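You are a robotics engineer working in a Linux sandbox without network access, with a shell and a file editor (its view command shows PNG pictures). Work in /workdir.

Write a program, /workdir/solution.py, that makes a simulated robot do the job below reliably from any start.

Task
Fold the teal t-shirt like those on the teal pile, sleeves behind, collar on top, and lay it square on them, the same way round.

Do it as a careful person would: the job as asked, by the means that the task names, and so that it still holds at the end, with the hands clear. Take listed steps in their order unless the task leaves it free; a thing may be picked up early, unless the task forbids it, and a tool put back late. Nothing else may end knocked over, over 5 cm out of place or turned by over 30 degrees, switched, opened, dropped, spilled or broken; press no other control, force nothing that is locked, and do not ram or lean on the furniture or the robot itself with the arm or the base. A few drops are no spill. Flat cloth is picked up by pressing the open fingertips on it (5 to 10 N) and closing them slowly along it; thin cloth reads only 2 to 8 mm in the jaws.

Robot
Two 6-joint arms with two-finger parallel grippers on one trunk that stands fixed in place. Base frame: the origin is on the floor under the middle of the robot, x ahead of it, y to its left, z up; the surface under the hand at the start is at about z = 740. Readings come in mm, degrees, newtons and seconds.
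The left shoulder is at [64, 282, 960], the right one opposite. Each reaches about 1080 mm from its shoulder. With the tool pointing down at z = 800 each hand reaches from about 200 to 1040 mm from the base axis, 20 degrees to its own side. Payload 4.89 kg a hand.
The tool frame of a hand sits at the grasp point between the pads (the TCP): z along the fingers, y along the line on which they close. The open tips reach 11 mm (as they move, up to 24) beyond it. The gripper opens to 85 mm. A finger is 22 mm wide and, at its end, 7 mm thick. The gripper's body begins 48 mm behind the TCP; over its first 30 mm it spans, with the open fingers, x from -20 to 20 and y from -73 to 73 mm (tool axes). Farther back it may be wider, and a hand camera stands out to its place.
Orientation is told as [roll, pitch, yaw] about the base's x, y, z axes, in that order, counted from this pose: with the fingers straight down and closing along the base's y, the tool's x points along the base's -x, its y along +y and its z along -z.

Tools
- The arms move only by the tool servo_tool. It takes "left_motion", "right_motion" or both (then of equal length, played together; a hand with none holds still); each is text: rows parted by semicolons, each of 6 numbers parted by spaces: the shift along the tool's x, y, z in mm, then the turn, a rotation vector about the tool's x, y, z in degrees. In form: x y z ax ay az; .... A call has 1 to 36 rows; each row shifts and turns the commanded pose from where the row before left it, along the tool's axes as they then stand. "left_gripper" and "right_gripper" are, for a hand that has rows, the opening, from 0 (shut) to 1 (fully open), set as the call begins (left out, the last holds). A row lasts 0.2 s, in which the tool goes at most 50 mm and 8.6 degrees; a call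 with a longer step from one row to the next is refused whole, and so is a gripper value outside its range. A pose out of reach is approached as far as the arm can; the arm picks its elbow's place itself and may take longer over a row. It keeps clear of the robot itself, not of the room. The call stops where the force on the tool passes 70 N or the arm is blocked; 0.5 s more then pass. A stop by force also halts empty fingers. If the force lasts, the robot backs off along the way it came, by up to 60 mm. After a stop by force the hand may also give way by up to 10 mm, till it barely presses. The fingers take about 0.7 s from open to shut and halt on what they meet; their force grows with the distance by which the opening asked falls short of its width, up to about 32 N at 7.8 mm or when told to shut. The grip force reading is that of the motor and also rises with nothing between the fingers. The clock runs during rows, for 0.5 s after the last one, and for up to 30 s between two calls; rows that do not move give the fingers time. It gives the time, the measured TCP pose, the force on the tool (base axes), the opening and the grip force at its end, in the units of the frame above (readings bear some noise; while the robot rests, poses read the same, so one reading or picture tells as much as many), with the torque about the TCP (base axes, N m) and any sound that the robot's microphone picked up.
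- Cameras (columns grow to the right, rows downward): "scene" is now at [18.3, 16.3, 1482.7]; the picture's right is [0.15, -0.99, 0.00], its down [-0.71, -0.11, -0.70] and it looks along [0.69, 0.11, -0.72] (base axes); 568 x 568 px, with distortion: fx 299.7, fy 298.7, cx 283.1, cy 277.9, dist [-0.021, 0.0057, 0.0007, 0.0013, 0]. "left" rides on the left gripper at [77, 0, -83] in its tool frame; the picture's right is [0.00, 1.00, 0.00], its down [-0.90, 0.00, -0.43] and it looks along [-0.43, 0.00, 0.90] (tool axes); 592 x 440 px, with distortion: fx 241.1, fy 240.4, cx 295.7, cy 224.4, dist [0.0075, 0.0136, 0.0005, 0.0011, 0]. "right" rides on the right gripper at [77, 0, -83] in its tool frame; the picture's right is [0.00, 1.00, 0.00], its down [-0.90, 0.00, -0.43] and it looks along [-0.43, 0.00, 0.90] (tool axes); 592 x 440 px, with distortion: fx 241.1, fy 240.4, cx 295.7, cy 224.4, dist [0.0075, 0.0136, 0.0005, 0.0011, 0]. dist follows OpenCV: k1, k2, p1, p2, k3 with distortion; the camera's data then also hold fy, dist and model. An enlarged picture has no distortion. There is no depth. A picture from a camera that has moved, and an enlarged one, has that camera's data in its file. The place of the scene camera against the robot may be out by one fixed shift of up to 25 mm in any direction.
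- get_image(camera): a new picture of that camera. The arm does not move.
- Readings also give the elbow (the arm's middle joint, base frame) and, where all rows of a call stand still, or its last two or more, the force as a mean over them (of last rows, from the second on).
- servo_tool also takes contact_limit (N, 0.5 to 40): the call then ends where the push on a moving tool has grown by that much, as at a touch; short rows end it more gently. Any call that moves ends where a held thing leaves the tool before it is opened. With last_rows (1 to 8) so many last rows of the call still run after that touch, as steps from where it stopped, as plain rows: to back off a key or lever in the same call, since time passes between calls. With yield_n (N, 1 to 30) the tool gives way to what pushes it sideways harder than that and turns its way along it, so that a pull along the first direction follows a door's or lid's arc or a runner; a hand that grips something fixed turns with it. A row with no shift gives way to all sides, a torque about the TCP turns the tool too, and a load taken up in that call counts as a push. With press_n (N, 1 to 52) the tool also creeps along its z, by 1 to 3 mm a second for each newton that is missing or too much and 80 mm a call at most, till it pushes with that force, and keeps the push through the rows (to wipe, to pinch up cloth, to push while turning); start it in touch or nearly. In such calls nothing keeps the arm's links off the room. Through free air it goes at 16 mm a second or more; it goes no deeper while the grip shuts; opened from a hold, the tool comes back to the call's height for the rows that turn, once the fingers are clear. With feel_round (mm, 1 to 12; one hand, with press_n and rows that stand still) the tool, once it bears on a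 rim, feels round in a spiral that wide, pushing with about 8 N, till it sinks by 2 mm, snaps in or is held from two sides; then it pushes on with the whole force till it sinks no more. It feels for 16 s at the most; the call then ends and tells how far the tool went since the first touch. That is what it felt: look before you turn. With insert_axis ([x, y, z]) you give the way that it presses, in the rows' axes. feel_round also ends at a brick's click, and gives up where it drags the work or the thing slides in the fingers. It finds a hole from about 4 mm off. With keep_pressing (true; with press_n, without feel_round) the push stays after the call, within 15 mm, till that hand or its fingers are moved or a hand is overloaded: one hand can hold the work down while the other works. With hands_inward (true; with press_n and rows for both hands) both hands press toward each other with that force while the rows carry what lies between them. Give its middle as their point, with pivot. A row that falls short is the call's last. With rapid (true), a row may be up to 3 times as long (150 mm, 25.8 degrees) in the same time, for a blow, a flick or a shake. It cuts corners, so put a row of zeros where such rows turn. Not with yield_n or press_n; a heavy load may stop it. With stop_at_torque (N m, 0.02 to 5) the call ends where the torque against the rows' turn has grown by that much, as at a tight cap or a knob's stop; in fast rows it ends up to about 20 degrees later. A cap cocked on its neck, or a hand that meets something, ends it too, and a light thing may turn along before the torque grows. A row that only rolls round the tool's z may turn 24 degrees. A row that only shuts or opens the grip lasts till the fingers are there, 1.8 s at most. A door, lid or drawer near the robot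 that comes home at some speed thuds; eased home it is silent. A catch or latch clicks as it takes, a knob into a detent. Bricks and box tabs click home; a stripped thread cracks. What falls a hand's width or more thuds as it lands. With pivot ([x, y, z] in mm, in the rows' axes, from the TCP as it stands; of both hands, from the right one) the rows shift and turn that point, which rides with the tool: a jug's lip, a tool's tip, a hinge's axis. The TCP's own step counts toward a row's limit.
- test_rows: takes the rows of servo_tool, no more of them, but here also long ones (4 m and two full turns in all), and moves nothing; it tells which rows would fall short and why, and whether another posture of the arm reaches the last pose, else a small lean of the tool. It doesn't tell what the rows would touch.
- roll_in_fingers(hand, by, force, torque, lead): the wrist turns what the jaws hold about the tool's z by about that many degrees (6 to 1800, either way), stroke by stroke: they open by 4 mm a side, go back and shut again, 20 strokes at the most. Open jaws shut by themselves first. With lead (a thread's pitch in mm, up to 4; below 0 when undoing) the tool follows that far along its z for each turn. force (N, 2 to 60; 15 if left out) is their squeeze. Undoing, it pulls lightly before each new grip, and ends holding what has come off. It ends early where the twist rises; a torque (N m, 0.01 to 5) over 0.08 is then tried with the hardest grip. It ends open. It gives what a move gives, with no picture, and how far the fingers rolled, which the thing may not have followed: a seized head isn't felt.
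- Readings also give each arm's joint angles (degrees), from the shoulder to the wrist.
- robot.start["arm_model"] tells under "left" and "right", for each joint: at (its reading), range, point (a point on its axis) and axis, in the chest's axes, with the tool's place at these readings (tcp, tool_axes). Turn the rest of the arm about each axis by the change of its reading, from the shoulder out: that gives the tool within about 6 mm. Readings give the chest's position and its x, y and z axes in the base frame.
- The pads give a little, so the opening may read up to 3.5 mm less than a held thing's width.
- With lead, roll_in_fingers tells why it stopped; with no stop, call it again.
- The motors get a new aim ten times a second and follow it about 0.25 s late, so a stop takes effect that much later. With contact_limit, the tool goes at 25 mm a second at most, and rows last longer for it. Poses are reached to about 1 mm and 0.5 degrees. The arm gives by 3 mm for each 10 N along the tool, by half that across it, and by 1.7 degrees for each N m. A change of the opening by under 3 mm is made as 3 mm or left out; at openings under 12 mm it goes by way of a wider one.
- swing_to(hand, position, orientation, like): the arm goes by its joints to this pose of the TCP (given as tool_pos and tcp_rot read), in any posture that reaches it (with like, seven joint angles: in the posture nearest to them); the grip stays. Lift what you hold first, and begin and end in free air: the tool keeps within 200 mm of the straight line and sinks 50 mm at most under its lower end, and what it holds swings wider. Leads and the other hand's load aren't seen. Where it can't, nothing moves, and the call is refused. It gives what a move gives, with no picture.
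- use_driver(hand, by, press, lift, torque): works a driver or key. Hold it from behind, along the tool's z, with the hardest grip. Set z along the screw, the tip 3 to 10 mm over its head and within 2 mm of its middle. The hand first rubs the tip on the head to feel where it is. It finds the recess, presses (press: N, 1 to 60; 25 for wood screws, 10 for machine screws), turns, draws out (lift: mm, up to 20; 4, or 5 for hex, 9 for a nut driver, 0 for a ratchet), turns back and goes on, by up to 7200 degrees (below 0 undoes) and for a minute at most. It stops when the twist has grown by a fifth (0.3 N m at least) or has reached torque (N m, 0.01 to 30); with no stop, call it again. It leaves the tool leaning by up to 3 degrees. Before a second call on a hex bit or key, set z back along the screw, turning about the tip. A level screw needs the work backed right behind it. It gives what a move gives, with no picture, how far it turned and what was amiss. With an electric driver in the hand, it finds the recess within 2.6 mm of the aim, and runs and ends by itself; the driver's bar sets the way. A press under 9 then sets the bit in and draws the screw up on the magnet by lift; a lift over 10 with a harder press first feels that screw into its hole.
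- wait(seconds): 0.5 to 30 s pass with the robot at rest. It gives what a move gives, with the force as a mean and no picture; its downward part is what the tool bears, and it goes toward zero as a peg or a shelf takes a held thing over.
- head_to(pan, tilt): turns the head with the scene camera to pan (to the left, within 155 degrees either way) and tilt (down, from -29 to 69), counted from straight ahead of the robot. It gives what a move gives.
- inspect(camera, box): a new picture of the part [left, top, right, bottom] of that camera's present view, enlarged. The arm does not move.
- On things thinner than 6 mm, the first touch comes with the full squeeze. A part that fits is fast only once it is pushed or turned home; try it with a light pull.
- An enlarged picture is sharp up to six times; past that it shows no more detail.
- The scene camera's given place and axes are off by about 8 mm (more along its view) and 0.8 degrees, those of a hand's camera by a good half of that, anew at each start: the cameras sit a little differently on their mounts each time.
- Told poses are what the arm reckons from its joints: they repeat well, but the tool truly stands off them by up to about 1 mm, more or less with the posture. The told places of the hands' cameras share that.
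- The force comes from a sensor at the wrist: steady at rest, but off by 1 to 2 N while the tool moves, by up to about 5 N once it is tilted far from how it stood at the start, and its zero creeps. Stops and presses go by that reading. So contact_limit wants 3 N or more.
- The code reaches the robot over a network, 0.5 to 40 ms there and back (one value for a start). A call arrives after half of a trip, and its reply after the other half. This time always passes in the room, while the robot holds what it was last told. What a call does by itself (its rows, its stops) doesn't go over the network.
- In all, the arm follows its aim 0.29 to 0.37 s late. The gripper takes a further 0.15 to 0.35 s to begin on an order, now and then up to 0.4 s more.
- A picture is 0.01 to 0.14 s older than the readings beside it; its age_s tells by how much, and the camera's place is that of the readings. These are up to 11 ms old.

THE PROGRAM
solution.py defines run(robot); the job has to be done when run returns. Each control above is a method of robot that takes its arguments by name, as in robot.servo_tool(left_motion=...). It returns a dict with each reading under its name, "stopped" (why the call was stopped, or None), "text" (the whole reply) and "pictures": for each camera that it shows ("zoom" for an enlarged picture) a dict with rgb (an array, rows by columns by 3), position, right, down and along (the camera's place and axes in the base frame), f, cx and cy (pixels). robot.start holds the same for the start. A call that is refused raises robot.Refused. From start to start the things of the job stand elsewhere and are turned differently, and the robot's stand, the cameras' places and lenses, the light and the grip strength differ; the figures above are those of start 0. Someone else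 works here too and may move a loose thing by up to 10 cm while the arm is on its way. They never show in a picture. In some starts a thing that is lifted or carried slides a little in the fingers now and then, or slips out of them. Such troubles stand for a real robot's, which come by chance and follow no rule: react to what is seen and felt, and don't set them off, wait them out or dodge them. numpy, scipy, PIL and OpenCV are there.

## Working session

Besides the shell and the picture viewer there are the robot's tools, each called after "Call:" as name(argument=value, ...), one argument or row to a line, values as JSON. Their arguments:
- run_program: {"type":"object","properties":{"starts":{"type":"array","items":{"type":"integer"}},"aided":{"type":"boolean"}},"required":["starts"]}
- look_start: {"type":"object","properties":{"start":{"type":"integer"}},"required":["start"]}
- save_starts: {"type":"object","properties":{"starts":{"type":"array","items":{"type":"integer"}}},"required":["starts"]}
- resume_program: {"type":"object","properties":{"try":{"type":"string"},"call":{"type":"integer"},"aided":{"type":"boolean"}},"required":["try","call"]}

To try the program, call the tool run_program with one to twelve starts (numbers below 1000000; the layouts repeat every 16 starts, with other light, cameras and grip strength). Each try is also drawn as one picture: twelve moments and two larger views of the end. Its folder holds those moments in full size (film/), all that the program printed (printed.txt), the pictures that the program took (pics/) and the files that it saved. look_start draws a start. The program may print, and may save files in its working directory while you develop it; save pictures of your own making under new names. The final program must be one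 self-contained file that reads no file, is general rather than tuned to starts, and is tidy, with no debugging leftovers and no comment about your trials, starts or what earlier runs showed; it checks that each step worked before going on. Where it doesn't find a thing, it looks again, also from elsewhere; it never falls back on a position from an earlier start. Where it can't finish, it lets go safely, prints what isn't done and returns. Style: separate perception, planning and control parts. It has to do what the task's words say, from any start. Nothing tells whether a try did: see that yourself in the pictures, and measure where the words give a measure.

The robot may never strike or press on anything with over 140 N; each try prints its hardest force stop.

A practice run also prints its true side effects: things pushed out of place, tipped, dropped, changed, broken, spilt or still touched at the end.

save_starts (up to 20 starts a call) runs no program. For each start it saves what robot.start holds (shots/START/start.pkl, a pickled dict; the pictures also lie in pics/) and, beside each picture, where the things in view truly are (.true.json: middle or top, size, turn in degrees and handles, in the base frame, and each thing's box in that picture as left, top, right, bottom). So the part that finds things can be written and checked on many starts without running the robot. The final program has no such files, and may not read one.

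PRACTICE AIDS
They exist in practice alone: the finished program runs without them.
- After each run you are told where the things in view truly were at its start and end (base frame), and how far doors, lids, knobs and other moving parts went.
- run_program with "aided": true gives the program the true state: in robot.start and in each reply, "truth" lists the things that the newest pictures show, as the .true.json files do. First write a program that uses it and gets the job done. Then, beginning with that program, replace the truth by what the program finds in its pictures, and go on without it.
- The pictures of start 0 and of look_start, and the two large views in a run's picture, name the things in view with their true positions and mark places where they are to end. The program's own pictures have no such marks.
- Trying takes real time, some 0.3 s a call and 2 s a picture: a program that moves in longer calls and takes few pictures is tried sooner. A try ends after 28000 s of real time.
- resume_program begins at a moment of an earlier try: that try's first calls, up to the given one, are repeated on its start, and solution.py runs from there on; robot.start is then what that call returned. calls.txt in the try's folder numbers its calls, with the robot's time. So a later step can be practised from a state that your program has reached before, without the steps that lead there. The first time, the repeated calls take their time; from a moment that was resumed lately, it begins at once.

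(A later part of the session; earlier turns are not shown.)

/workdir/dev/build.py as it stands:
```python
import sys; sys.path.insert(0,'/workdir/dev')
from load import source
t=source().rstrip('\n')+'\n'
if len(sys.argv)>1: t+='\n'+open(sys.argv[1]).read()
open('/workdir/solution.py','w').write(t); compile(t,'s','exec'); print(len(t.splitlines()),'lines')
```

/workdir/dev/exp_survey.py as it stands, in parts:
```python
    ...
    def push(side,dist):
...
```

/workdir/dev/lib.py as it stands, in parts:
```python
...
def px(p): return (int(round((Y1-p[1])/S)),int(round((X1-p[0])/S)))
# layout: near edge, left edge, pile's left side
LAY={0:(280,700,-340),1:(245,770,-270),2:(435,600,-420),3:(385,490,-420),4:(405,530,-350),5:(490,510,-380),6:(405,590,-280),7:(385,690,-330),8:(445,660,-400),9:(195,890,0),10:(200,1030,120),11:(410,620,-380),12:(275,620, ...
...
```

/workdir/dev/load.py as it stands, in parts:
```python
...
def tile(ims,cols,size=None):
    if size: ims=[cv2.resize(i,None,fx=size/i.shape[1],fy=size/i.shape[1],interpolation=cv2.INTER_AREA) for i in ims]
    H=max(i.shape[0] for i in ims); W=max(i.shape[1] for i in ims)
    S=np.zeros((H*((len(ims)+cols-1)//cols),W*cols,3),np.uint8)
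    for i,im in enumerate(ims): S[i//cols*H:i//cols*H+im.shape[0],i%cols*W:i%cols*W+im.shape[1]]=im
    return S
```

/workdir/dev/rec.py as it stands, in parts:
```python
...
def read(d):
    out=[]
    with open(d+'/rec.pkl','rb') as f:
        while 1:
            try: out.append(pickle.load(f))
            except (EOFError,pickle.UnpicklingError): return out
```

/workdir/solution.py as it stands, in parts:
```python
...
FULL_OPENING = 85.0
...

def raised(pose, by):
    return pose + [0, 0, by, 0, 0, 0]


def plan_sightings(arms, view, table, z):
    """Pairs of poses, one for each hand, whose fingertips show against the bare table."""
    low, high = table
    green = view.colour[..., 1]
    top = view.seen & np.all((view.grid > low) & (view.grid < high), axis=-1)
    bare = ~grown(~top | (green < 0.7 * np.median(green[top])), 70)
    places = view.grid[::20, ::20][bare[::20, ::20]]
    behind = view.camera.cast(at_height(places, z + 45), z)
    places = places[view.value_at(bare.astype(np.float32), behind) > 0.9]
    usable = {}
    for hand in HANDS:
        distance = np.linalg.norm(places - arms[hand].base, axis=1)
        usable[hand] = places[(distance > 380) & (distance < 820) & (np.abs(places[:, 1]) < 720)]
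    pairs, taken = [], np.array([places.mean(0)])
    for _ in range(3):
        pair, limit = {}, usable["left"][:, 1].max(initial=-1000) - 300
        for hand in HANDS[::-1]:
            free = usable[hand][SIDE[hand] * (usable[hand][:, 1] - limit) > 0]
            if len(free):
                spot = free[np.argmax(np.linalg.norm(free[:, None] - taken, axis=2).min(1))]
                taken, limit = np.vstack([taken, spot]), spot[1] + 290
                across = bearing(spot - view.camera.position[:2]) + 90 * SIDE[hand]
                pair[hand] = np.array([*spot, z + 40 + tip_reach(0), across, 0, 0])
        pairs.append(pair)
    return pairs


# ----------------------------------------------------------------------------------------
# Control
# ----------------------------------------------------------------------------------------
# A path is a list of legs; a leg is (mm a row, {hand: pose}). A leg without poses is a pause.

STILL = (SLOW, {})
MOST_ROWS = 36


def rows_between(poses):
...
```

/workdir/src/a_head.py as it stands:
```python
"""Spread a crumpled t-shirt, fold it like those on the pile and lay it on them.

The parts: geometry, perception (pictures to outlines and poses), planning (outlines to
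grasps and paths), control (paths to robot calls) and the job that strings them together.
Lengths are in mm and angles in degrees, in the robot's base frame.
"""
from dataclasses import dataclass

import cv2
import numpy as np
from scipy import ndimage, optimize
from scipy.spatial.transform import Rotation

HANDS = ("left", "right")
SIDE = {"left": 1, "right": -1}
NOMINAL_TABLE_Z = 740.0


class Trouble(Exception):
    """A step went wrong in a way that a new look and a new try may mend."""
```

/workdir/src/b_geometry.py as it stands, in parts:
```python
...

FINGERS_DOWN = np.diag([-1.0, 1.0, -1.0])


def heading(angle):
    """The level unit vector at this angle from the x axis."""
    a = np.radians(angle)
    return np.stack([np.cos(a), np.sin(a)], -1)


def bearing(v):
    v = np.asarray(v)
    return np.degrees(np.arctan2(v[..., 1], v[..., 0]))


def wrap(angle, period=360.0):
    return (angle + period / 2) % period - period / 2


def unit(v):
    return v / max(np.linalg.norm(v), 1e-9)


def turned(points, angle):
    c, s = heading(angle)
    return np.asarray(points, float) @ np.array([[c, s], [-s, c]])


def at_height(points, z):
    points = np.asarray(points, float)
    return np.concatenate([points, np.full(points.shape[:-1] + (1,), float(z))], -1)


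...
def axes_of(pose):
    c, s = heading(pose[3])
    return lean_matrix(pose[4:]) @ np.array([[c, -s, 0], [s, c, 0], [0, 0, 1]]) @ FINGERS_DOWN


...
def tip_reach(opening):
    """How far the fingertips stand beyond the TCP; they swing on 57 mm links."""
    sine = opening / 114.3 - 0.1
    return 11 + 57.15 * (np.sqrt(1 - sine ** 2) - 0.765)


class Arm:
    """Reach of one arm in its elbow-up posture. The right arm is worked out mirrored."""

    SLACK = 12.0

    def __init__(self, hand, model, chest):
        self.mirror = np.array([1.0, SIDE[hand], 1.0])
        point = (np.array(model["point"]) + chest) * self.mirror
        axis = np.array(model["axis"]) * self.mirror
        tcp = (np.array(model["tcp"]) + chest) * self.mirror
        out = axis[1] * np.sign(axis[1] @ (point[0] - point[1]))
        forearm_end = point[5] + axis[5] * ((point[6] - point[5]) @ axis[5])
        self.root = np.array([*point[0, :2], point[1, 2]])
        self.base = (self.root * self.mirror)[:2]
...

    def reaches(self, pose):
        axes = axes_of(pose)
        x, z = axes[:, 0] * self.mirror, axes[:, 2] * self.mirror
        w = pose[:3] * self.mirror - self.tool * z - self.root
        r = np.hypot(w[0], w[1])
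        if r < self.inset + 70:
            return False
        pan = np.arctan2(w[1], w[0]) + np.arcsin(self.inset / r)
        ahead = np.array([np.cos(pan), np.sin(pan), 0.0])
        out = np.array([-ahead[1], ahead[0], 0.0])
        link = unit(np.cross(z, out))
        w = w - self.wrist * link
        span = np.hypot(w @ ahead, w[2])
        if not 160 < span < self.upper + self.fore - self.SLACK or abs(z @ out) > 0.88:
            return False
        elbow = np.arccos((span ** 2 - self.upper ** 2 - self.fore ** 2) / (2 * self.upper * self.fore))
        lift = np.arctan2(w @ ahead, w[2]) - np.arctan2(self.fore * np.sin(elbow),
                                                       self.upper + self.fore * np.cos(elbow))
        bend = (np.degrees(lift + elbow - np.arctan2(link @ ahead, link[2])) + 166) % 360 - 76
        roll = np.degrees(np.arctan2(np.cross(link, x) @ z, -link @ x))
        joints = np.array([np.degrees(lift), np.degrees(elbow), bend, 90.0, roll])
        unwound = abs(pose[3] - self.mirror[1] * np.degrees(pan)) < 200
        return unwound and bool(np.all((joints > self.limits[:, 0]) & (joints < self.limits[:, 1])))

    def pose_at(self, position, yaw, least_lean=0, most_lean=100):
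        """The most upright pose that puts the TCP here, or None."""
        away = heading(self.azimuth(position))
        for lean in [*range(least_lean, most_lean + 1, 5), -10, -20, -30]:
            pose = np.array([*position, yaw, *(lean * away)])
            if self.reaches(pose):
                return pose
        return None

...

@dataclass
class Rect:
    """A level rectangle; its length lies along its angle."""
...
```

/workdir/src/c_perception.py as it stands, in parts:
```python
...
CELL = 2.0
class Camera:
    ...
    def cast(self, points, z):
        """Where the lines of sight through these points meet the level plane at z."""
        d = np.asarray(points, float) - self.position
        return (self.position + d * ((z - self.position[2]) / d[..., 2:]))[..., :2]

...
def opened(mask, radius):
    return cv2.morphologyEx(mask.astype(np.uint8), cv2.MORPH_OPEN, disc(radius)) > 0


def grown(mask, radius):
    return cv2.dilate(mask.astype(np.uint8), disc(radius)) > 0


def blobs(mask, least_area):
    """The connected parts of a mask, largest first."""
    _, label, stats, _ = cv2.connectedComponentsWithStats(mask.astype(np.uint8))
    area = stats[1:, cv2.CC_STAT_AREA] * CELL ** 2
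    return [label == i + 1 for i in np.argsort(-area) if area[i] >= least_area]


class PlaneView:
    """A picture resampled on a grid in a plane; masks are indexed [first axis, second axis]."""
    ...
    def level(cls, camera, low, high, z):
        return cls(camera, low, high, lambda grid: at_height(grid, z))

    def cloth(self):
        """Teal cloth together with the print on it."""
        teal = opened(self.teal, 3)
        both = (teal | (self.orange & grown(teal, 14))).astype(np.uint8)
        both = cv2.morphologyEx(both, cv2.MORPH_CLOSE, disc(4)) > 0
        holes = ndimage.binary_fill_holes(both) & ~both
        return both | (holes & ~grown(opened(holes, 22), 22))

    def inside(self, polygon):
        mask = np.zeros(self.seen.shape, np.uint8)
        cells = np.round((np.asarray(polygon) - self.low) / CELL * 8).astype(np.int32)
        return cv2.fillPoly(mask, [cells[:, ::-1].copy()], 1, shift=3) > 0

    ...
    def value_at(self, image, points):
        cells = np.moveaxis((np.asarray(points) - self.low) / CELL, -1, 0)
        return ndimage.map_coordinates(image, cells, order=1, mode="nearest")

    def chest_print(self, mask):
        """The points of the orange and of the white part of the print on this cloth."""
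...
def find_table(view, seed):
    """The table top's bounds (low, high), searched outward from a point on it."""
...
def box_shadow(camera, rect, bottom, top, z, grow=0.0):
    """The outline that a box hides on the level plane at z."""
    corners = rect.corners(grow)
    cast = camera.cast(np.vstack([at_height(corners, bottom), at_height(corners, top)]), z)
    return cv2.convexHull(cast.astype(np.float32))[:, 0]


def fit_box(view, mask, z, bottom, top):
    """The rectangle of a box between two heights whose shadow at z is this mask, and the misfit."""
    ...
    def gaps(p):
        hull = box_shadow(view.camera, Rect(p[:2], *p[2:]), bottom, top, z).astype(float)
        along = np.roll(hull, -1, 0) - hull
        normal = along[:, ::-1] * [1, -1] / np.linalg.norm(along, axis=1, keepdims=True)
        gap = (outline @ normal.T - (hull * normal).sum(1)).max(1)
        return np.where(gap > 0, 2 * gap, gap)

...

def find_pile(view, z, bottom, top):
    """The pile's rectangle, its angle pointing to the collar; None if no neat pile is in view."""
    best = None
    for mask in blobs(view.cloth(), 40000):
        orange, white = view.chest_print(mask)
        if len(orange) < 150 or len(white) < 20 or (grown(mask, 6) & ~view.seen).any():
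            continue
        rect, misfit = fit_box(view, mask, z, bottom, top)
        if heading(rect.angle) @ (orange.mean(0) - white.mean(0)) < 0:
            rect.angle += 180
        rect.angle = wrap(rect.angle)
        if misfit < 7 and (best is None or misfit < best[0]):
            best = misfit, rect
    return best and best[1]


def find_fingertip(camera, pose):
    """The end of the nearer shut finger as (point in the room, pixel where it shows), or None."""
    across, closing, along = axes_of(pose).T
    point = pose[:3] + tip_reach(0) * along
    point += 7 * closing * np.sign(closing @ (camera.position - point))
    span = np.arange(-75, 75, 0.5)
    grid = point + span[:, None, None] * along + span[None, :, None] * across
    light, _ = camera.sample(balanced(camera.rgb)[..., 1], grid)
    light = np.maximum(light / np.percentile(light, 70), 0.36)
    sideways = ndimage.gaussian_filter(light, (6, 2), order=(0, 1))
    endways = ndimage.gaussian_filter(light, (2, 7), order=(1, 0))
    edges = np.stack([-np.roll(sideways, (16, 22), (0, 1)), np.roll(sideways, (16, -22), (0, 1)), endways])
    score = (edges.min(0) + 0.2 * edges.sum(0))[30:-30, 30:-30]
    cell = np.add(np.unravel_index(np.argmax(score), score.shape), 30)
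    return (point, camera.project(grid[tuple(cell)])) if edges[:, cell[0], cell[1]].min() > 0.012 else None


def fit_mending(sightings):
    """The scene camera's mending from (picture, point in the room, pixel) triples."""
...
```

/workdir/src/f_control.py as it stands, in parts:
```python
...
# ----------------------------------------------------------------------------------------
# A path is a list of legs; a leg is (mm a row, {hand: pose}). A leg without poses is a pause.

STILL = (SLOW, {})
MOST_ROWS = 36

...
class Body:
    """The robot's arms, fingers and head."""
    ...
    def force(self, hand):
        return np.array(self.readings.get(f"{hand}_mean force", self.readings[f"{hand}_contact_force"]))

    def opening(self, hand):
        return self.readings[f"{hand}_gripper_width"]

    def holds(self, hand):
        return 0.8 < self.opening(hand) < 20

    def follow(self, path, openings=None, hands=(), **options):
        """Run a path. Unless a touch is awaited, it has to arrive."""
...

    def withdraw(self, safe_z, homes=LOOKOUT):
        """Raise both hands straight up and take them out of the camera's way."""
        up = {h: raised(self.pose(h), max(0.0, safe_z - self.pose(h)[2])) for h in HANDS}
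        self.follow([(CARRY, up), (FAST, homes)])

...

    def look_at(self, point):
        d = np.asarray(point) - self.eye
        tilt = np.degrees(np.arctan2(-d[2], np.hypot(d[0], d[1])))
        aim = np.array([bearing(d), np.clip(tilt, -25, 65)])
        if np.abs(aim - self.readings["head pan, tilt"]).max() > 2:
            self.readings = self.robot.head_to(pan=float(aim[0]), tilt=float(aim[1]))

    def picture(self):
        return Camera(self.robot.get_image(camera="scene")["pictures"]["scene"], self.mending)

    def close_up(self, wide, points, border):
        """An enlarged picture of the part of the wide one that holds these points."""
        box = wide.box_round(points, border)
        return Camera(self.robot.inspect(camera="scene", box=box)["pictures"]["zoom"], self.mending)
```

View /tmp/b.png

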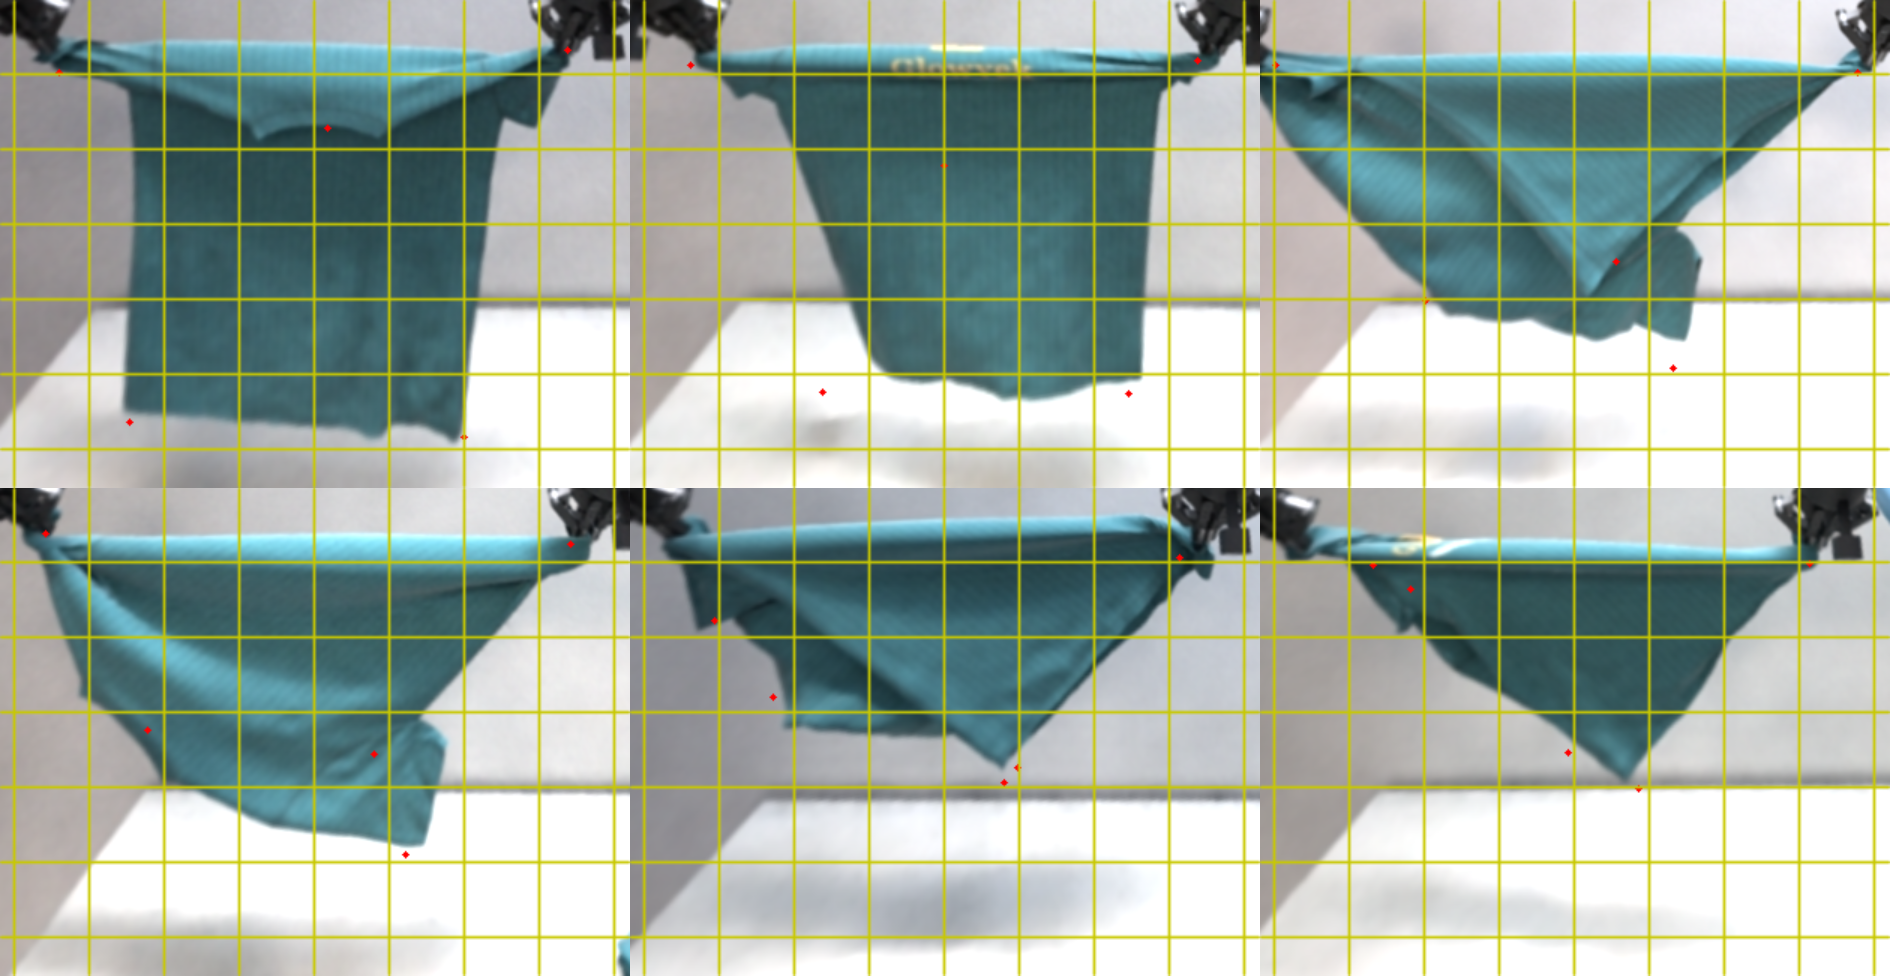

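```bash
cd /workdir; python3 - <<'E'
# ---------------- geometry
p='src/b_geometry.py'; t=open(p).read()
t=t.replace('''class Arm:
    """Reach of one arm in its elbow-up posture. The right arm is worked out mirrored."""

    SLACK = 12.0

''','''def raised(pose, by):
    return pose + [0, 0, by, 0, 0, 0]


def tip_of(pose):
    return pose[:3] + tip_reach(0) * axes_of(pose)[:, 2]


def tip_pose(tip, yaw, lean, floor, opening=PINCH_OPENING):
    """The pose with the fingertips here, or as much higher as keeps them off the floor when open."""
    axes = axes_of([0, 0, 0, yaw, *lean])
    lowest = tip[2] - 11 * abs(axes[2, 0]) - (opening / 2 + 7) * abs(axes[2, 1])
    position = tip - tip_reach(opening) * axes[:, 2] + [0, 0, max(0.0, floor - lowest)]
    return np.array([*position, yaw, *lean])


def lowest_of_hand(pose):
    """The height of the lowest part of the gripper's body and camera."""
    corners = np.array([[95, 17, -66], [95, -17, -66], [20, 73, -48], [20, -73, -48], [-20, 73, -48], [-20, -73, -48]])
    return pose[2] + (corners @ axes_of(pose)[2]).min()


def gap_to_segment(points, a, b):
    along = b - a
    share = np.clip(((points - a) * along).sum(-1) / (along * along).sum(-1), 0, 1)
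    return np.linalg.norm(points - a - share[..., None] * along, axis=-1)


def evenly(polygon, spacing):
    """Points at even steps round a closed polygon."""
    ring = np.vstack([polygon, polygon[:1]])
    run = np.concatenate([[0], np.cumsum(np.linalg.norm(np.diff(ring, axis=0), axis=1))])
    at = np.arange(0, run[-1], spacing)
    return np.stack([np.interp(at, run, ring[:, i]) for i in (0, 1)], -1)


def hull_of(points):
    return cv2.convexHull(np.asarray(points, np.float32))[:, 0].astype(float)


class Arm:
    """Reach of one arm in its elbow-up posture. The right arm is worked out mirrored."""

''')
t=t.replace("FINGERS_DOWN = np.diag([-1.0, 1.0, -1.0])\n","FINGERS_DOWN = np.diag([-1.0, 1.0, -1.0])\nFULL_OPENING, PINCH_OPENING = 85.0, 40.0\n")
t=t.replace("def reaches(self, pose):","def reaches(self, pose, slack=12.0):").replace("self.fore - self.SLACK","self.fore - slack")
a=t.index("    def pose_at("); b=t.index("@dataclass\nclass Rect")
t=t[:a]+'''    def pose_at(self, tip, yaw, floor):
        """The most upright pose that puts the fingertips here and keeps off the floor, or None."""
        azimuth = self.azimuth(tip)
        yaw = np.clip(yaw, azimuth - 158, azimuth + 158)
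        for slack in (45, 12):
            for lean in (*range(0, 101, 10), -15, -30):
                pose = tip_pose(np.asarray(tip, float), yaw, lean * heading(azimuth), floor)
                if self.reaches(pose, slack) and lowest_of_hand(pose) > floor + 8:
                    return pose
        return None

    def margin(self, places, z):
        """Roughly how far inside the fingertips' reach these places lie at height z."""
        r = np.linalg.norm(np.asarray(places) - self.base, axis=-1)
        full = self.upper + self.fore + np.hypot(self.wrist, self.tool + tip_reach(0)) - 35
        rise = z - self.root[2]
        outer = np.sqrt(max(full ** 2 - rise ** 2, 0.0)) + min(rise, 0) * 0.1
        return np.minimum(outer - r, r - 300.0)


'''+t[b:]
open(p,'w').write(t)

# ---------------- perception
p='src/c_perception.py'; t=open(p).read()
t=t.replace("    return cv2.convexHull(cast.astype(np.float32))[:, 0]\n","    return hull_of(cast)\n").replace("bottom, top, z).astype(float)","bottom, top, z)")
a=t.index("def find_pile"); b=t.index("def find_fingertip")
t=t[:a]+'''def find_pile(view, z, bottom, top):
    """The pile's rectangle, its angle pointing to the collar; None if no neat pile is in view."""
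    best = None
    for mask in blobs(view.cloth(), 40000):
        orange, white = view.chest_print(mask)
        if len(orange) < 150 or len(white) < 40 or (grown(mask, 6) & ~view.seen).any():
            continue
        rect, misfit = fit_box(view, mask, z, bottom, top)
        if heading(rect.angle) @ (orange.mean(0) - white.mean(0)) < 0:
            rect.angle += 180
        rect.angle = wrap(rect.angle)
        # The collar's points stand out beyond the shoulders, to which the box was fitted.
        points = view.camera.cast(at_height(view.outline(mask), z), top - 14)
        beyond = np.clip(rect.local(points)[:, 0].max() - rect.length / 2, 0, 40)
        rect = Rect(rect.place([beyond / 2, 0]), rect.angle, rect.length + beyond, rect.width)
        if misfit < 7 and (best is None or misfit < best[0]):
            best = misfit, rect
    return best and best[1]


'''+t[b:]
t=t.replace("point = pose[:3] + tip_reach(0) * along\n","point = tip_of(pose)\n")
open(p,'w').write(t)
E
cat > src/d_shirt.py <<'E'
# ----------------------------------------------------------------------------------------
# Perception: the shirt
# ----------------------------------------------------------------------------------------
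# The shirt's own frame: x runs from the hem to the collar, whose two points lie at x = 0.

SHOULDER = np.array([-62.0, 230.0])
CUFF = np.array([-135.0, 350.0])
HEM_CORNER = np.array([-620.0, 228.0])
LOGO = np.array([-174.0, 0.0])
HALF_SHIRT = np.array([[-15, 0], [-12, 50], [0, 80], SHOULDER, CUFF, [-265, 290], [-240, 232], HEM_CORNER])
SHIRT_MIDDLE = np.array([-290.0, 0.0])


def shirt_outline(limits=(-np.inf, np.inf)):
    """Points round the flat shirt when what lies beyond these limits of y is folded under."""
    outline = evenly(np.vstack([HALF_SHIRT, HALF_SHIRT[:0:-1] * [1, -1]]), 4)
    outline[:, 1] = np.clip(outline[:, 1], *limits)
    return evenly(outline, 14)


def top_edge_at(y):
    return np.interp(abs(y), HALF_SHIRT[:5, 1], HALF_SHIRT[:5, 0])


class Patch:
    """The cloth as it shows in a plane."""

    def __init__(self, view, mask):
        self.view, self.mask = view, mask
        self.area = mask.sum() * CELL ** 2
        self.centre = view.grid[mask].mean(0)
        self.outline = view.outline(mask)
        inner, outer = (cv2.distanceTransform(m.astype(np.uint8), cv2.DIST_L2, 3) for m in (mask, ~mask))
        self.distance = (outer - inner) * CELL / 0.955
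        self.orange, self.white = view.chest_print(mask)

    @classmethod
    def largest(cls, view, hidden):
        found = blobs(opened(view.cloth() & ~hidden, 5), 4000)
        return cls(view, ndimage.binary_fill_holes(found[0])) if found else None

    def gap(self, points):
        """How far outside the cloth these points lie; below zero inside."""
        return self.view.value_at(self.distance, points)

    def edge_from(self, point, direction):
        """The first place on the cloth's edge on the way from a point inside it."""
        way = point + np.arange(0, 400.0)[:, None] * direction
        return way[np.argmax(self.gap(way) > 0)]

    def inward(self, point):
        near = self.mask & (np.linalg.norm(self.view.grid - point, axis=-1) < 50)
        return unit(self.view.grid[near].mean(0) - point)

    def corners(self):
        """The points where the outline stands out most, the sharpest first."""
        filled = cv2.GaussianBlur(self.mask.astype(np.float32), (0, 0), 22 / CELL)
        bluntness = self.view.value_at(filled, self.outline)
        chosen = []
        for i in np.argsort(bluntness):
            if bluntness[i] < 0.47 and all(np.linalg.norm(self.outline[i] - c) > 60 for c in chosen):
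                chosen.append(self.outline[i])
        return np.array(chosen)


class ShirtFit:
    """The flat shirt's outline laid over a patch, with a little stretch and shear allowed."""

    def __init__(self, patch, limits=(-np.inf, np.inf)):
        self.patch = patch
        self.points = shirt_outline(limits)
        self.weights = np.where(np.abs(self.points[:, 1]) > SHOULDER[1] + 4, 0.4, 1.0)
        self.body = np.array([[x, y] for x in np.arange(-580, -60, 65) for y in np.linspace(-180, 180, 5)])
        self.body[:, 1] = np.clip(self.body[:, 1], limits[0] + 30, limits[1] - 30)
        self.logo = patch.orange.mean(0) if len(patch.orange) > 200 else None
        self.params = max((self.refined(guess) for guess in self.guesses()), key=self.merit)
        self.angle = self.params[2]
        self.gaps = patch.gap(self.place(self.points))
        self.share = np.average(np.abs(self.gaps) < 12, weights=self.weights)
        self.face_up = self.logo is not None and np.linalg.norm(self.place(LOGO) - self.logo) < 30

    def place(self, local, params=None):
        x, y, angle, longer, wider, shear = self.params if params is None else params
        strained = (np.asarray(local, float) - SHIRT_MIDDLE) @ np.array([[1 + longer, shear], [shear, 1 + wider]])
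        return turned(strained, angle) + [x, y]

    def guesses(self):
        steps = np.arange(-120, 121, 12.0)
        centres = self.patch.centre + np.stack(np.meshgrid(steps, steps), -1).reshape(-1, 2)
        local = np.vstack([self.points[::3], self.body[::2]]) - SHIRT_MIDDLE
        count, found = len(self.points[::3]), []
        for angle in range(0, 360, 5):
            cells = ((centres[:, None] + turned(local, angle) - self.patch.view.low) / CELL).astype(int)
            gap = self.patch.distance[tuple(np.moveaxis(np.clip(cells, 0, np.subtract(self.patch.mask.shape, 1)), -1, 0))]
            score = np.average(np.exp(-(gap[:, :count] / 18) ** 2), axis=1, weights=self.weights[::3])
            score += 0.5 * (gap[:, count:] < 0).mean(1)
            if self.logo is not None:
                miss = np.linalg.norm(centres + turned(LOGO - SHIRT_MIDDLE, angle) - self.logo, axis=1)
                score += 0.15 * (miss < 35)
            found.append((score.max(), *centres[score.argmax()], angle))
        guesses = []
        for _, x, y, angle in sorted(found, reverse=True):
            if len(guesses) < 3 and all(abs(wrap(angle - g[2])) > 25 for g in guesses):
                guesses.append([x, y, angle, 0, 0, 0])
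        return guesses

    def refined(self, guess):
        def misses(params):
            edge = self.patch.gap(self.place(self.points, params)) * self.weights
            logo = self.place(LOGO, params) - self.logo if self.logo is not None else np.zeros(2)
            return np.concatenate([edge, np.tile(logo, 4), np.tile(params[3:] * 120, 5)])

        return optimize.least_squares(misses, guess, loss="cauchy", f_scale=7.0, max_nfev=20,
                                      x_scale=[1, 1, 0.2, 0.004, 0.004, 0.004]).x

    def merit(self, params):
        edge = np.exp(-(self.patch.gap(self.place(self.points, params)) / 12) ** 2)
        filled = self.patch.gap(self.place(self.body, params)) < 0
        logo = self.logo is not None and np.linalg.norm(self.place(LOGO, params) - self.logo) < 30
        return np.average(edge, weights=self.weights) + 0.5 * filled.mean() + 0.15 * logo

    def misfit_near(self, local, radius=45):
        """How far the cloth's edge strays from the shirt's outline round a point of it."""
        return np.abs(self.gaps[np.linalg.norm(self.points - local, axis=1) < radius]).max()

    def inside_edge(self, local, outward, inset):
        """The place that lies this far inside the cloth's edge, near a point of the shirt's outline."""
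        start = self.place(local - 40 * np.asarray(outward))
        direction = unit(self.place(local) - start)
        return self.patch.edge_from(start, direction) - inset * direction


def hanging_patch(camera, centre, angle, pile_corners):
    """The cloth in the upright plane through the fingertips, as [drop, way along the hands' line]."""
    along, down = np.append(heading(angle), 0), np.array([0, 0, -1.0])
    view = PlaneView(camera, (-40, -520), (860, 520), lambda g: centre + g[..., :1] * down + g[..., 1:] * along)
    normal, rays = np.cross(along, down), pile_corners - camera.position
    hits = camera.position + rays * ((centre - camera.position) @ normal / (rays @ normal))[:, None] - centre
    return Patch.largest(view, view.inside(hull_of(np.stack([hits @ down, hits @ along], -1))))


E
cat > src/e_planning.py <<'E'
# ----------------------------------------------------------------------------------------
# Planning
# ----------------------------------------------------------------------------------------
# A path is a list of legs; a leg is (mm a row, {hand: pose}). A leg without poses is a pause.

FAST, CARRY, LAY, SLOW = 130.0, 75.0, 48.0, 20.0
STILL = (SLOW, {})
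LOOKOUT = {hand: np.array([500.0, SIDE[hand] * 350, 1180, 0, 0, 0]) for hand in HANDS}
ASIDE = {hand: np.array([380.0, SIDE[hand] * 560, 1150, 0, 0, 0]) for hand in HANDS}
UPRIGHT_REACH = 905.0
LAYER = 3.5
STRIP_INSET = 45.0


def shortfall(margin, wanted):
    return np.maximum(wanted - margin, 0.0) ** 2


@dataclass
class Bench:
    """The table top, the pile on it and the arms that work there."""

    arms: dict
    low: np.ndarray
    high: np.ndarray
    z: float
    pile: Rect = None
    pile_top: float = None

    def on_table(self, places):
        return np.minimum(places - self.low, self.high - places).min(-1)

    def room(self, places):
        """How far cloth at these places is from the wall, the pile, falling off and being out of sight."""
        edges = np.minimum(places - self.low + [120, 0], self.high - places + [-30, 50]).min(-1)
        sight = 1.3 * places[..., 0] + 60 - np.abs(places[..., 1])
        return np.minimum(np.minimum(edges, sight), -self.pile.depth(places) - 20)

    def reach(self, places, z):
        """The least margin of the hands at these places: to the end of their reach and to each other."""
        margin = np.min([self.arms[hand].margin(place, z) for hand, place in places.items()], axis=0)
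        if len(places) == 1:
            return margin
        left, right = (places[hand] for hand in HANDS)
        apart = np.minimum(gap_to_segment(left, self.arms["right"].base, right),
                           gap_to_segment(right, self.arms["left"].base, left))
        uncrossed = np.abs(wrap(bearing(left - right) - 90)) < 105
        return np.minimum(margin, np.where(uncrossed, apart - 150, -500))

    def pinch_cost(self, places):
        """How awkward it is to pinch the cloth at these places."""
        cost = 3 * shortfall(self.reach(places, self.z), 30)
        for hand, place in places.items():
            cost += 0.3 * shortfall(UPRIGHT_REACH - np.linalg.norm(place - self.arms[hand].base, axis=-1), 0)
            cost += 3 * shortfall(self.on_table(place), 45)
        return cost

    def pair_cost(self, a, b):
        return np.minimum(self.pinch_cost({"left": a, "right": b}), self.pinch_cost({"left": b, "right": a}))

    def middle(self):
        """The middle of the wider stretch of table beside the pile, as far as both hands reach it."""
        ys = self.pile.corners()[:, 1]
        ends = max((self.low[1], ys.min()), (ys.max(), self.high[1]), key=lambda e: e[1] - e[0])
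        return np.array([np.clip(self.low[0] + 280, 560, 720), np.mean(np.clip(ends, -650, 650))])


@dataclass
class Hold:
    """How the hands hold the cloth: span apart on a line, each turned by its twist against that line."""

    twist: dict
    span: float

    def places(self, centre, angle):
        return {hand: centre + SIDE[hand] * self.span / 2 * heading(angle) for hand in self.twist}

    def poses(self, arms, station, floor):
        """The poses at a station [x, y, z, the line's angle], or None if one is out of reach."""
        poses = {}
        for hand, place in self.places(station[:2], station[3]).items():
            yaw = station[3] + self.twist[hand] if len(self.twist) == 2 else arms[hand].azimuth(place)
            poses[hand] = arms[hand].pose_at([*place, station[2]], yaw, floor)
        return poses if all(pose is not None for pose in poses.values()) else None

    def path(self, arms, start, legs, floor):
        """The path from one station through legs of (mm a row, station), or None."""
        path = []
        for step, end in legs:
            extent = np.linalg.norm(end[:3] - start[:3]) + np.radians(abs(end[3] - start[3])) * self.span / 2
            count = max(1, int(np.ceil(extent / (2.9 * step))))
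            path += [(step, self.poses(arms, start + (end - start) * (i + 1) / count, floor)) for i in range(count)]
            start = end
        return path if all(poses is not None for _, poses in path) else None


def hold_of(poses):
    """The hold and its station for hands at these poses."""
    tips = np.array([tip_of(poses[hand]) for hand in HANDS if hand in poses])
    line = tips[0, :2] - tips[-1, :2]
    angle = 90 + wrap(bearing(line) - 90) if len(tips) == 2 else 90.0
    hold = Hold({hand: pose[3] - angle for hand, pose in poses.items()}, float(np.linalg.norm(line)))
    return hold, np.array([*tips.mean(0), angle])


def plan_sightings(arms, view, table, z):
    """Sets of poses whose shut fingertips show against the bare table."""
    low, high = table
    green = view.colour[..., 1]
    top = view.seen & np.all((view.grid > low) & (view.grid < high), axis=-1)
    bare = ~grown(~top | (green < 0.7 * np.median(green[top])), 70)
    eye = view.camera.position
    places = view.grid[::20, ::20][bare[::20, ::20]]
    behind = view.camera.cast(at_height(places, z + 45), z)
    places = places[(view.value_at(bare.astype(np.float32), behind) > 0.9) & (np.abs(bearing(places - eye[:2])) < 38)]
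    usable = {}
    for hand in HANDS:
        distance = np.linalg.norm(places - arms[hand].base, axis=1)
        usable[hand] = places[(distance > 380) & (distance < 820) & (places[:, 0] > 470)]
    sets, taken = [], np.array([[650.0, 0.0]])
    for _ in range(4):
        poses, limit = {}, usable["left"][:, 1].max(initial=-1000) - 300
        for hand in HANDS[::-1]:
            free = usable[hand][SIDE[hand] * (usable[hand][:, 1] - limit) > 0]
            if len(free):
                spot = free[np.argmax(np.linalg.norm(free[:, None] - taken, axis=2).min(1))]
                taken, limit = np.vstack([taken, spot]), spot[1] + 290
                sight = np.append(spot, z + 40) - eye
                steep = max(0.0, np.degrees(np.arctan2(-sight[2], np.hypot(*sight[:2]))) - 44)
                poses[hand] = tip_pose(eye + sight, bearing(sight) + 90 * SIDE[hand], -steep * unit(sight[:2]), z, 0)
        sets.append(poses)
    return sets


def plan_pinch(arm, place, closing, surface, leeway, yaw_cost):
    """The pose that sets both open fingertips on the surface; they close along the given way, give or take."""
    away = heading(arm.azimuth(place))
    options = []
    for turn in np.arange(-leeway, leeway + 1, 15):
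        for yaw in (wrap(closing + turn + 90), wrap(closing + turn - 90)):
            for lean in (0, 12, 22, 32):
                cost = abs(turn) + 0.8 * lean + yaw_cost(yaw) + 0.2 * abs(yaw - bearing(away))
                options.append((cost, yaw, lean * heading(yaw) * np.sign(heading(yaw) @ away)))
    for _, yaw, lean in sorted(options, key=lambda option: option[0]):
        pose = tip_pose(np.append(place, surface), yaw, lean, surface)
        if arm.reaches(pose) and arm.reaches(raised(pose, 110)) and lowest_of_hand(pose) > surface + 8:
            return pose
    return None


def plan_pinches(bench, grasps, surface, leeway, later_angle=90.0):
    """The poses for grasps {hand: (place, closing way)}, or None if they can't be made."""
    places = {hand: place for hand, (place, _) in grasps.items()}
    if bench.reach(places, surface) < -15 or min(bench.on_table(place) for place in places.values()) < 8:
        return None
    line = places["left"] - places["right"] if len(places) == 2 else np.array([0.0, 1000.0])
    turn = wrap(later_angle - bearing(line))
    poses = {}
    for hand, (place, closing) in grasps.items():
        def yaw_cost(yaw, hand=hand):
            camera_inward = heading(yaw) @ line * SIDE[hand] > 0
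            return 0.3 * max(abs(yaw + turn) - 90, 0) + (500 if camera_inward and np.linalg.norm(line) < 340 else 0)

        poses[hand] = plan_pinch(bench.arms[hand], place, closing, surface, leeway, yaw_cost)
    return poses if all(pose is not None for pose in poses.values()) else None


def plan_pair(bench, first, second, surface, leeway):
    """The poses for two grasps, by whichever hands suit them, or None."""
    orders = sorted((dict(zip(hands, (first, second))) for hands in (HANDS, HANDS[::-1])),
                    key=lambda grasps: bench.pinch_cost({hand: g[0] for hand, g in grasps.items()}))
    return next(filter(None, (plan_pinches(bench, grasps, surface, leeway) for grasps in orders)), None)


def corner_grasp(patch, corner):
    inward = patch.inward(corner)
    return corner + 22 * inward, bearing(inward)


def plan_one_corner(bench, patch, surface, skip):
    """One hand's pose on a part of the cloth that stands out and is not known only as a high part's shadow."""
    def merit(corner):
        facing = -patch.inward(corner) @ unit(corner - patch.view.camera.position[:2])
        heaped = patch.area < 90000 and np.ptp(patch.outline, axis=0).max() < 450
        return np.linalg.norm(corner - patch.centre) - (300 * max(facing, 0) if heaped else 0)

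    found = []
    for corner in [*sorted(patch.corners(), key=merit, reverse=True), *patch.outline[::25]]:
        grasp = corner_grasp(patch, corner)
        for hand in sorted(HANDS, key=lambda h: np.linalg.norm(grasp[0] - bench.arms[h].base)):
            poses = plan_pinches(bench, {hand: grasp}, surface, 90)
            if poses:
                found.append(poses)
                break
        if len(found) > skip:
            break
    return found[-1] if found else None


def ends_and_apex(points):
    """The two points farthest apart, the one nearer the apex first, and the apex farthest from their line."""
    hull = hull_of(points)
    apart = np.linalg.norm(hull[:, None] - hull, axis=2)
    a, b = hull[list(np.unravel_index(apart.argmax(), apart.shape))]
    apex = hull[np.abs((hull - a) @ turned(unit(b - a), 90)).argmax()]
    return (a, b, apex) if np.linalg.norm(a - apex) < np.linalg.norm(b - apex) else (b, a, apex)


def plan_two_corners(bench, patch, by_ends):
    """Poses on the two ends of a drawn-out shirt, or else on its apex and one end."""
    near, far, apex = ends_and_apex(patch.outline)
    for pair in [(near, far)] if by_ends else [(apex, near), (apex, far)]:
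        poses = plan_pair(bench, *(corner_grasp(patch, corner) for corner in pair), bench.z + LAYER, 90)
        if poses and np.linalg.norm(pair[0] - pair[1]) > 280:
            return poses
    return None


def spreading_grasps(fit):
    """The shirt's edges that lie clear at both ends, as {name: two grasps}."""
    ends = {}
    for side in (1, -1):
        flip = np.array([1, side])
        if fit.misfit_near(HEM_CORNER * flip, 40) < 16:
            ends["hem", side] = corner_grasp(fit.patch, min(
                fit.patch.corners(), key=lambda c: np.linalg.norm(c - fit.place(HEM_CORNER * flip))))[0]
        for y in (SHOULDER[1] - 70, SHOULDER[1] - 15):
            point = np.array([top_edge_at(y), y * side])
            if fit.misfit_near(point, 35) < 14:
                ends["top", side] = fit.inside_edge(point, [1, 0], 22)
    edges = {"left side": (("hem", 1), ("top", 1)), "right side": (("hem", -1), ("top", -1)),
             "hem": (("hem", 1), ("hem", -1)), "shoulders": (("top", 1), ("top", -1))}
    return {name: [(ends[end], bearing(ends[pair[0]] - ends[pair[1]]) + 90) for end in pair]
            for name, pair in edges.items() if all(end in ends for end in pair)}


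def fold_line_ends(y):
    return np.array([[top_edge_at(y), y], [HEM_CORNER[0], y]])


def fold_grasps(fit, top_y, hem_y):
    """The grasps at the two ends of a lengthwise fold."""
    top = fit.inside_edge(fold_line_ends(top_y)[0], [1, 0], 22)
    hem = fit.inside_edge(fold_line_ends(hem_y)[1], [-1, 0], 17)
    return [(place, bearing(top - hem) + 90) for place in (top, hem)]


def lay_legs(centre, angle, trail, length, surface, drag, step):
    """The stations between which hanging cloth is laid down so that it trails from the hands."""
    start = np.array([*(centre + trail * (length + drag)), surface + length + 25, angle])
    return [(CARRY, start), (step, np.array([*centre, surface + 10, angle]))]


def plan_lay(bench, hold, station, outline, sides, later_cost, drag, step):
    """The cost of the best place to lay the hanging cloth, and the path that does it; None if there is none.

    The outline is given as [drop, way along the hands' line]. Of the sides {side: cost}, 1 brings
    the face that looks at the robot to the top. later_cost tells what a place means for the next steps.
    """
    length = outline[:, 0].max()
    angles = np.arange(-10, 191, 10) if len(hold.twist) == 2 else np.arange(0, 360, 15)
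    x, y, angle, side = (a.ravel() for a in np.meshgrid(
        np.arange(bench.low[0] + 20, 1080, 25), np.arange(max(bench.low[1], -700), min(bench.high[1], 800), 25),
        angles, list(sides)))
    centre, along, trail = np.stack([x, y], -1), heading(angle), heading(angle + 90 * side)
    ends = hold.places(centre, angle)
    reach = np.minimum(bench.reach(ends, bench.z),
                       bench.reach(hold.places(centre + trail * (length + drag), angle), bench.z + length + 25))
    keep = (reach > -10) & np.all([bench.on_table(place) > 15 for place in ends.values()], axis=0)
    centre, along, trail, angle, side, reach = (a[keep] for a in (centre, along, trail, angle, side, reach))

    def place(point):
        return centre + point[0] * trail + point[1] * along

    rim = np.array([place(point) for point in evenly(hull_of(outline), 90)])
    cost = 2 * shortfall(reach, 30) + 2 * shortfall(bench.room(rim).min(0), 15) + later_cost(place)
    cost += 0.4 * shortfall(bench.on_table(rim), 0).mean(0) + 0.003 * ((rim.mean(0) - bench.middle()) ** 2).sum(1)
    cost += np.where(side > 0, sides.get(1, 0), sides.get(-1, 0))
    for i in np.argsort(cost)[:200:4]:
        line = angle[i] if len(hold.twist) == 2 else station[3]
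        legs = lay_legs(centre[i], line, trail[i], length, bench.z, drag, step)
        carry = hold.path(bench.arms, station, legs[:1], bench.z + 5)
        lay = carry and hold.path(bench.arms, legs[0][1], legs[1:], bench.z + 5)
        if lay:
            return cost[i], carry + [STILL] + lay
    return None


def plan_showing(bench, hold, station):
    """The path that lifts the cloth and lets it hang free before the camera."""
    height = 700 if len(hold.twist) == 2 else 790
    for x in (680, 620, 560, 500):
        shown = np.array([x, np.clip(bench.middle()[1], -200, 200), bench.z + height, 90])
        lifted = station + [0.1, 0.1, 0.3, 0] * (shown - station)
        wide = Hold(hold.twist, 800.0 if len(hold.twist) == 2 else 0.0)
        path = hold.path(bench.arms, station, [(CARRY, lifted), (FAST * 0.8, shown)], bench.z)
        if path and wide.poses(bench.arms, shown, bench.z):
            return path
    return None


def plan_spreading_lay(bench, hold, station, hanging, fold_y):
    """The path that lays the shown cloth down so that the grasps that come next are within reach."""
    outline = hanging.outline[::4].clip([0, -np.inf])
    sides = {1: 0.0, -1: 0.0}
    if len(hold.twist) == 1:
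        outline = np.array([[0, 0], [150, 110], [outline[:, 0].max(), 70], [outline[:, 0].max(), -70], [150, -110]])
        pairs, sides = [[[20, 0], [outline[:, 0].max() - 20, 0]]], {1: 0.0}
    else:
        fit = ShirtFit(hanging)
        near, _, apex = ends_and_apex(outline)
        pairs = [(apex, near)]
        if fit.share > 0.4 and hanging.area > 190000:
            pairs = [fit.place(fold_line_ends(y)).clip([0, -np.inf]) for y in (fold_y, -fold_y)]
            sides[-1 if len(hanging.orange) > 100 else 1] = 15000.0

    def later_cost(place):
        return np.min([bench.pair_cost(place(a), place(b)) for a, b in pairs], axis=0)

    plan = plan_lay(bench, hold, station, outline, sides, later_cost, 60, CARRY if len(pairs) == 1 else LAY)
    return plan and plan[1]


def plan_first_fold(bench, poses, fit, side, pile_goal):
    """The cost and path for lifting the shirt by a fold line and laying it down on that side's flap."""
    hold, station = hold_of(poses)
    half = bench.pile.width / 2
    along = heading(station[3])
    to_body = unit(fit.place([0, -side]) - fit.place([0, 0]))
    collar_left = np.sign(heading(fit.angle) @ along)
    middle = fold_line_ends(half).mean(0)[0]

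    def hung(points):
        points = np.asarray(points, float)
        return np.stack([half - side * points[..., 1], collar_left * (points[..., 0] - middle)], -1)

    limits = (-np.inf, half) if side > 0 else (-half, np.inf)
    strip = hung(evenly(hull_of(shirt_outline((-half, half))), 90))
    crossing = {hand: hung([-bench.pile.length, SIDE[hand] * (half - STRIP_INSET)]) for hand in HANDS}

    def later_cost(place):
        cost = bench.pair_cost(*(place(end) for end in hung(fold_line_ends(-side * half))))
        cost += bench.pinch_cost({hand: place(point) for hand, point in crossing.items()})
        rim = np.array([place(point) for point in strip])
        return cost + 3 * shortfall(-pile_goal.depth(rim).max(0), 25) + 3 * shortfall(bench.on_table(rim).min(0), 10)

    outline = hung(shirt_outline(limits))
    top = station + [*(0.35 * outline[:, 0].max() * to_body), outline[:, 0].max() + 30, 0]
    if hold.poses(bench.arms, top, bench.z) is None:
        top[:2] = (station[:2] + bench.middle()) / 2
    lift = hold.path(bench.arms, station, [(CARRY, top)], bench.z)
    trail_side = int(np.sign(to_body @ turned(along, 90)))
    plan = lift and plan_lay(bench, hold, top, outline, {trail_side: 0.0}, later_cost, 50, LAY)
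    return plan and (plan[0], lift + plan[1])


def plan_tuck(bench, poses, to_body, flap):
    """The path that peels the cloth back till the flap hangs free and lays it down again on that flap."""
    hold, station = hold_of(poses)
    back = station + [*((flap + 60) * to_body), flap + 25, 0]
    end = station + [*(-8 * to_body), 10, 0]
    peel = hold.path(bench.arms, station, [(LAY, back)], bench.z)
    lay = hold.path(bench.arms, back, [(LAY, end)], bench.z + 8)
    return peel and lay and peel + [STILL, STILL] + lay


def cross_grasps(fit, length):
    """The grasps near the two ends of the fold across the strip, this far below the collar."""
    collar = np.mean([fit.inside_edge(np.array([top_edge_at(y), y]), [1, 0], top_edge_at(y))
                      for y in (-110, -30, 0, 30, 110)], axis=0)
    middle = collar - length * heading(fit.angle)
    grasps = {}
    for hand in HANDS:
        outward = heading(fit.angle + 90 * SIDE[hand])
        width = np.median([(fit.patch.edge_from(middle + d * heading(fit.angle), outward) - middle) @ outward
                           for d in (-40, -20, 0, 20, 40)])
        grasps[hand] = middle + (width - STRIP_INSET) * outward, fit.angle
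    return grasps


def stacking_legs(bench, pile):
    centre = pile.place([-pile.length / 2 + 15, 0])
    return lay_legs(centre, pile.angle + 90, heading(pile.angle), pile.length - 15, bench.pile_top + 2 * LAYER, 25, SLOW * 1.6)


def plan_stacking(bench, poses, to_collar):
    """The path that lifts the strip by its cross fold and lays it on the pile, hem under, collar first."""
    hold, station = hold_of(poses)
    legs = stacking_legs(bench, bench.pile)
    for back in (0.8, 0.5, 0.2):
        top = station + [*(back * bench.pile.length * to_collar), 0, 0]
        top[2] = legs[0][1][2] + 20
        carry = hold.path(bench.arms, station, [(LAY, top), (LAY, legs[0][1] + [0, 0, 15, 0])], bench.z)
        lay = hold.path(bench.arms, legs[0][1], legs[1:], bench.pile_top + 3 * LAYER)
        if carry and lay:
            return carry + [STILL] * 3 + lay
    return None


def plan_pile_goal(bench):
    """The nearest place for the pile at which both hands can lay a shirt on it."""
    pile = bench.pile
    hold = Hold(dict.fromkeys(HANDS, 0.0), pile.width - 2 * STRIP_INSET)
    ways = pile.angle + np.concatenate([side + np.arange(-32, 33, 4.0) for side in (90, -90)])
    distances = np.array([0, *range(30, 520, 10)])
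    shifts = (distances[:, None, None] * heading(ways)).reshape(-1, 2)
    cost = np.linalg.norm(shifts, axis=1)
    for _, station in stacking_legs(bench, pile):
        for hand, place in hold.places(station[:2] + shifts, station[3]).items():
            cost += shortfall(bench.arms[hand].margin(place, station[2] + 15), np.where(shifts.any(1), 25, 0))
    cost += shortfall(bench.on_table(pile.corners()[:, None] + shifts).min(0), min(5, bench.on_table(pile.corners()).min()))
    return Rect(pile.centre + shifts[cost.argmin()], pile.angle, pile.length, pile.width)


def plan_push(bench, goal, lean):
    """The hand and its path for sliding the pile toward a goal with the tips of its open fingers, or None."""
    pile, shift = bench.pile, goal - bench.pile.centre
    for normal in sorted(pile.angle + np.arange(0, 360, 90), key=lambda a: abs(wrap(bearing(shift) - a)))[:2]:
        slant = np.clip(wrap(bearing(shift) - normal), -32, 32)
        way = heading(normal + slant)
        depth = (pile.width if abs(wrap(normal - pile.angle, 180)) > 45 else pile.length) / 2 + 11
        contact = pile.centre - way * depth / np.cos(np.radians(slant))
        start, end = contact - 35 * way, contact + way * (shift @ way)
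        for hand in sorted(HANDS, key=lambda h: np.linalg.norm(contact - bench.arms[h].base)):
            arm = bench.arms[hand]
            outward = np.sign(heading(normal) @ (contact - arm.base))
            for tilt, yaw in itertools.product((lean, 0, 15 * outward, 30 * outward), (normal + 180, normal)):
                poses = [tip_pose(np.append(place, bench.z), wrap(yaw), tilt * heading(normal), bench.z + 5, FULL_OPENING)
                         for place in (start, end, end - 25 * way)]
                above = [raised(pose, 150) for pose in (poses[0], poses[2])]
                if (shift @ way > 10 and all(arm.reaches(pose) for pose in poses + above)
                        and lowest_of_hand(poses[0]) > bench.z + 15):
                    legs = zip((FAST, LAY, SLOW, SLOW, CARRY), (above[0], *poses, above[1]))
                    return hand, [(step, {hand: pose}) for step, pose in legs]
    return None


E
python3 - <<'E'
p='/workdir/src/a_head.py'; t=open(p).read()
t=t.replace("from dataclasses import dataclass\n","import itertools\nfrom dataclasses import dataclass\n"); open(p,'w').write(t)
p='/workdir/src/f_control.py'; t=open(p).read()
t=t.replace('''# A path is a list of legs; a leg is (mm a row, {hand: pose}). A leg without poses is a pause.

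STILL = (SLOW, {})
''','\n')
a=t.index("    def withdraw"); b=t.index("    def look_at")
t=t[:a]+'''    def holding(self):
        return {hand: self.pose(hand) for hand in HANDS if 0.8 < self.opening(hand) < 20}

    def carry(self, path):
        """Run a path with cloth in every hand that it moves, and check that it is still there."""
        self.follow(path)
        if not {hand for _, poses in path for hand in poses} <= set(self.holding()):
            raise Trouble("the cloth slipped out of the fingers")

    def withdraw(self, safe_z):
        """Raise both hands straight up and take them out of the camera's way."""
        up = {h: raised(self.pose(h), max(0.0, safe_z - self.pose(h)[2])) for h in HANDS}
        self.follow([(CARRY, up), (FAST, LOOKOUT)])

    def hover(self, poses, height, opening):
        """Bring these hands over their poses, and the other one out of their way."""
        above = {hand: raised(pose, height) for hand, pose in poses.items()}
        self.follow([(FAST, {**ASIDE, **above})], dict.fromkeys(poses, opening))

    def touch(self, hand):
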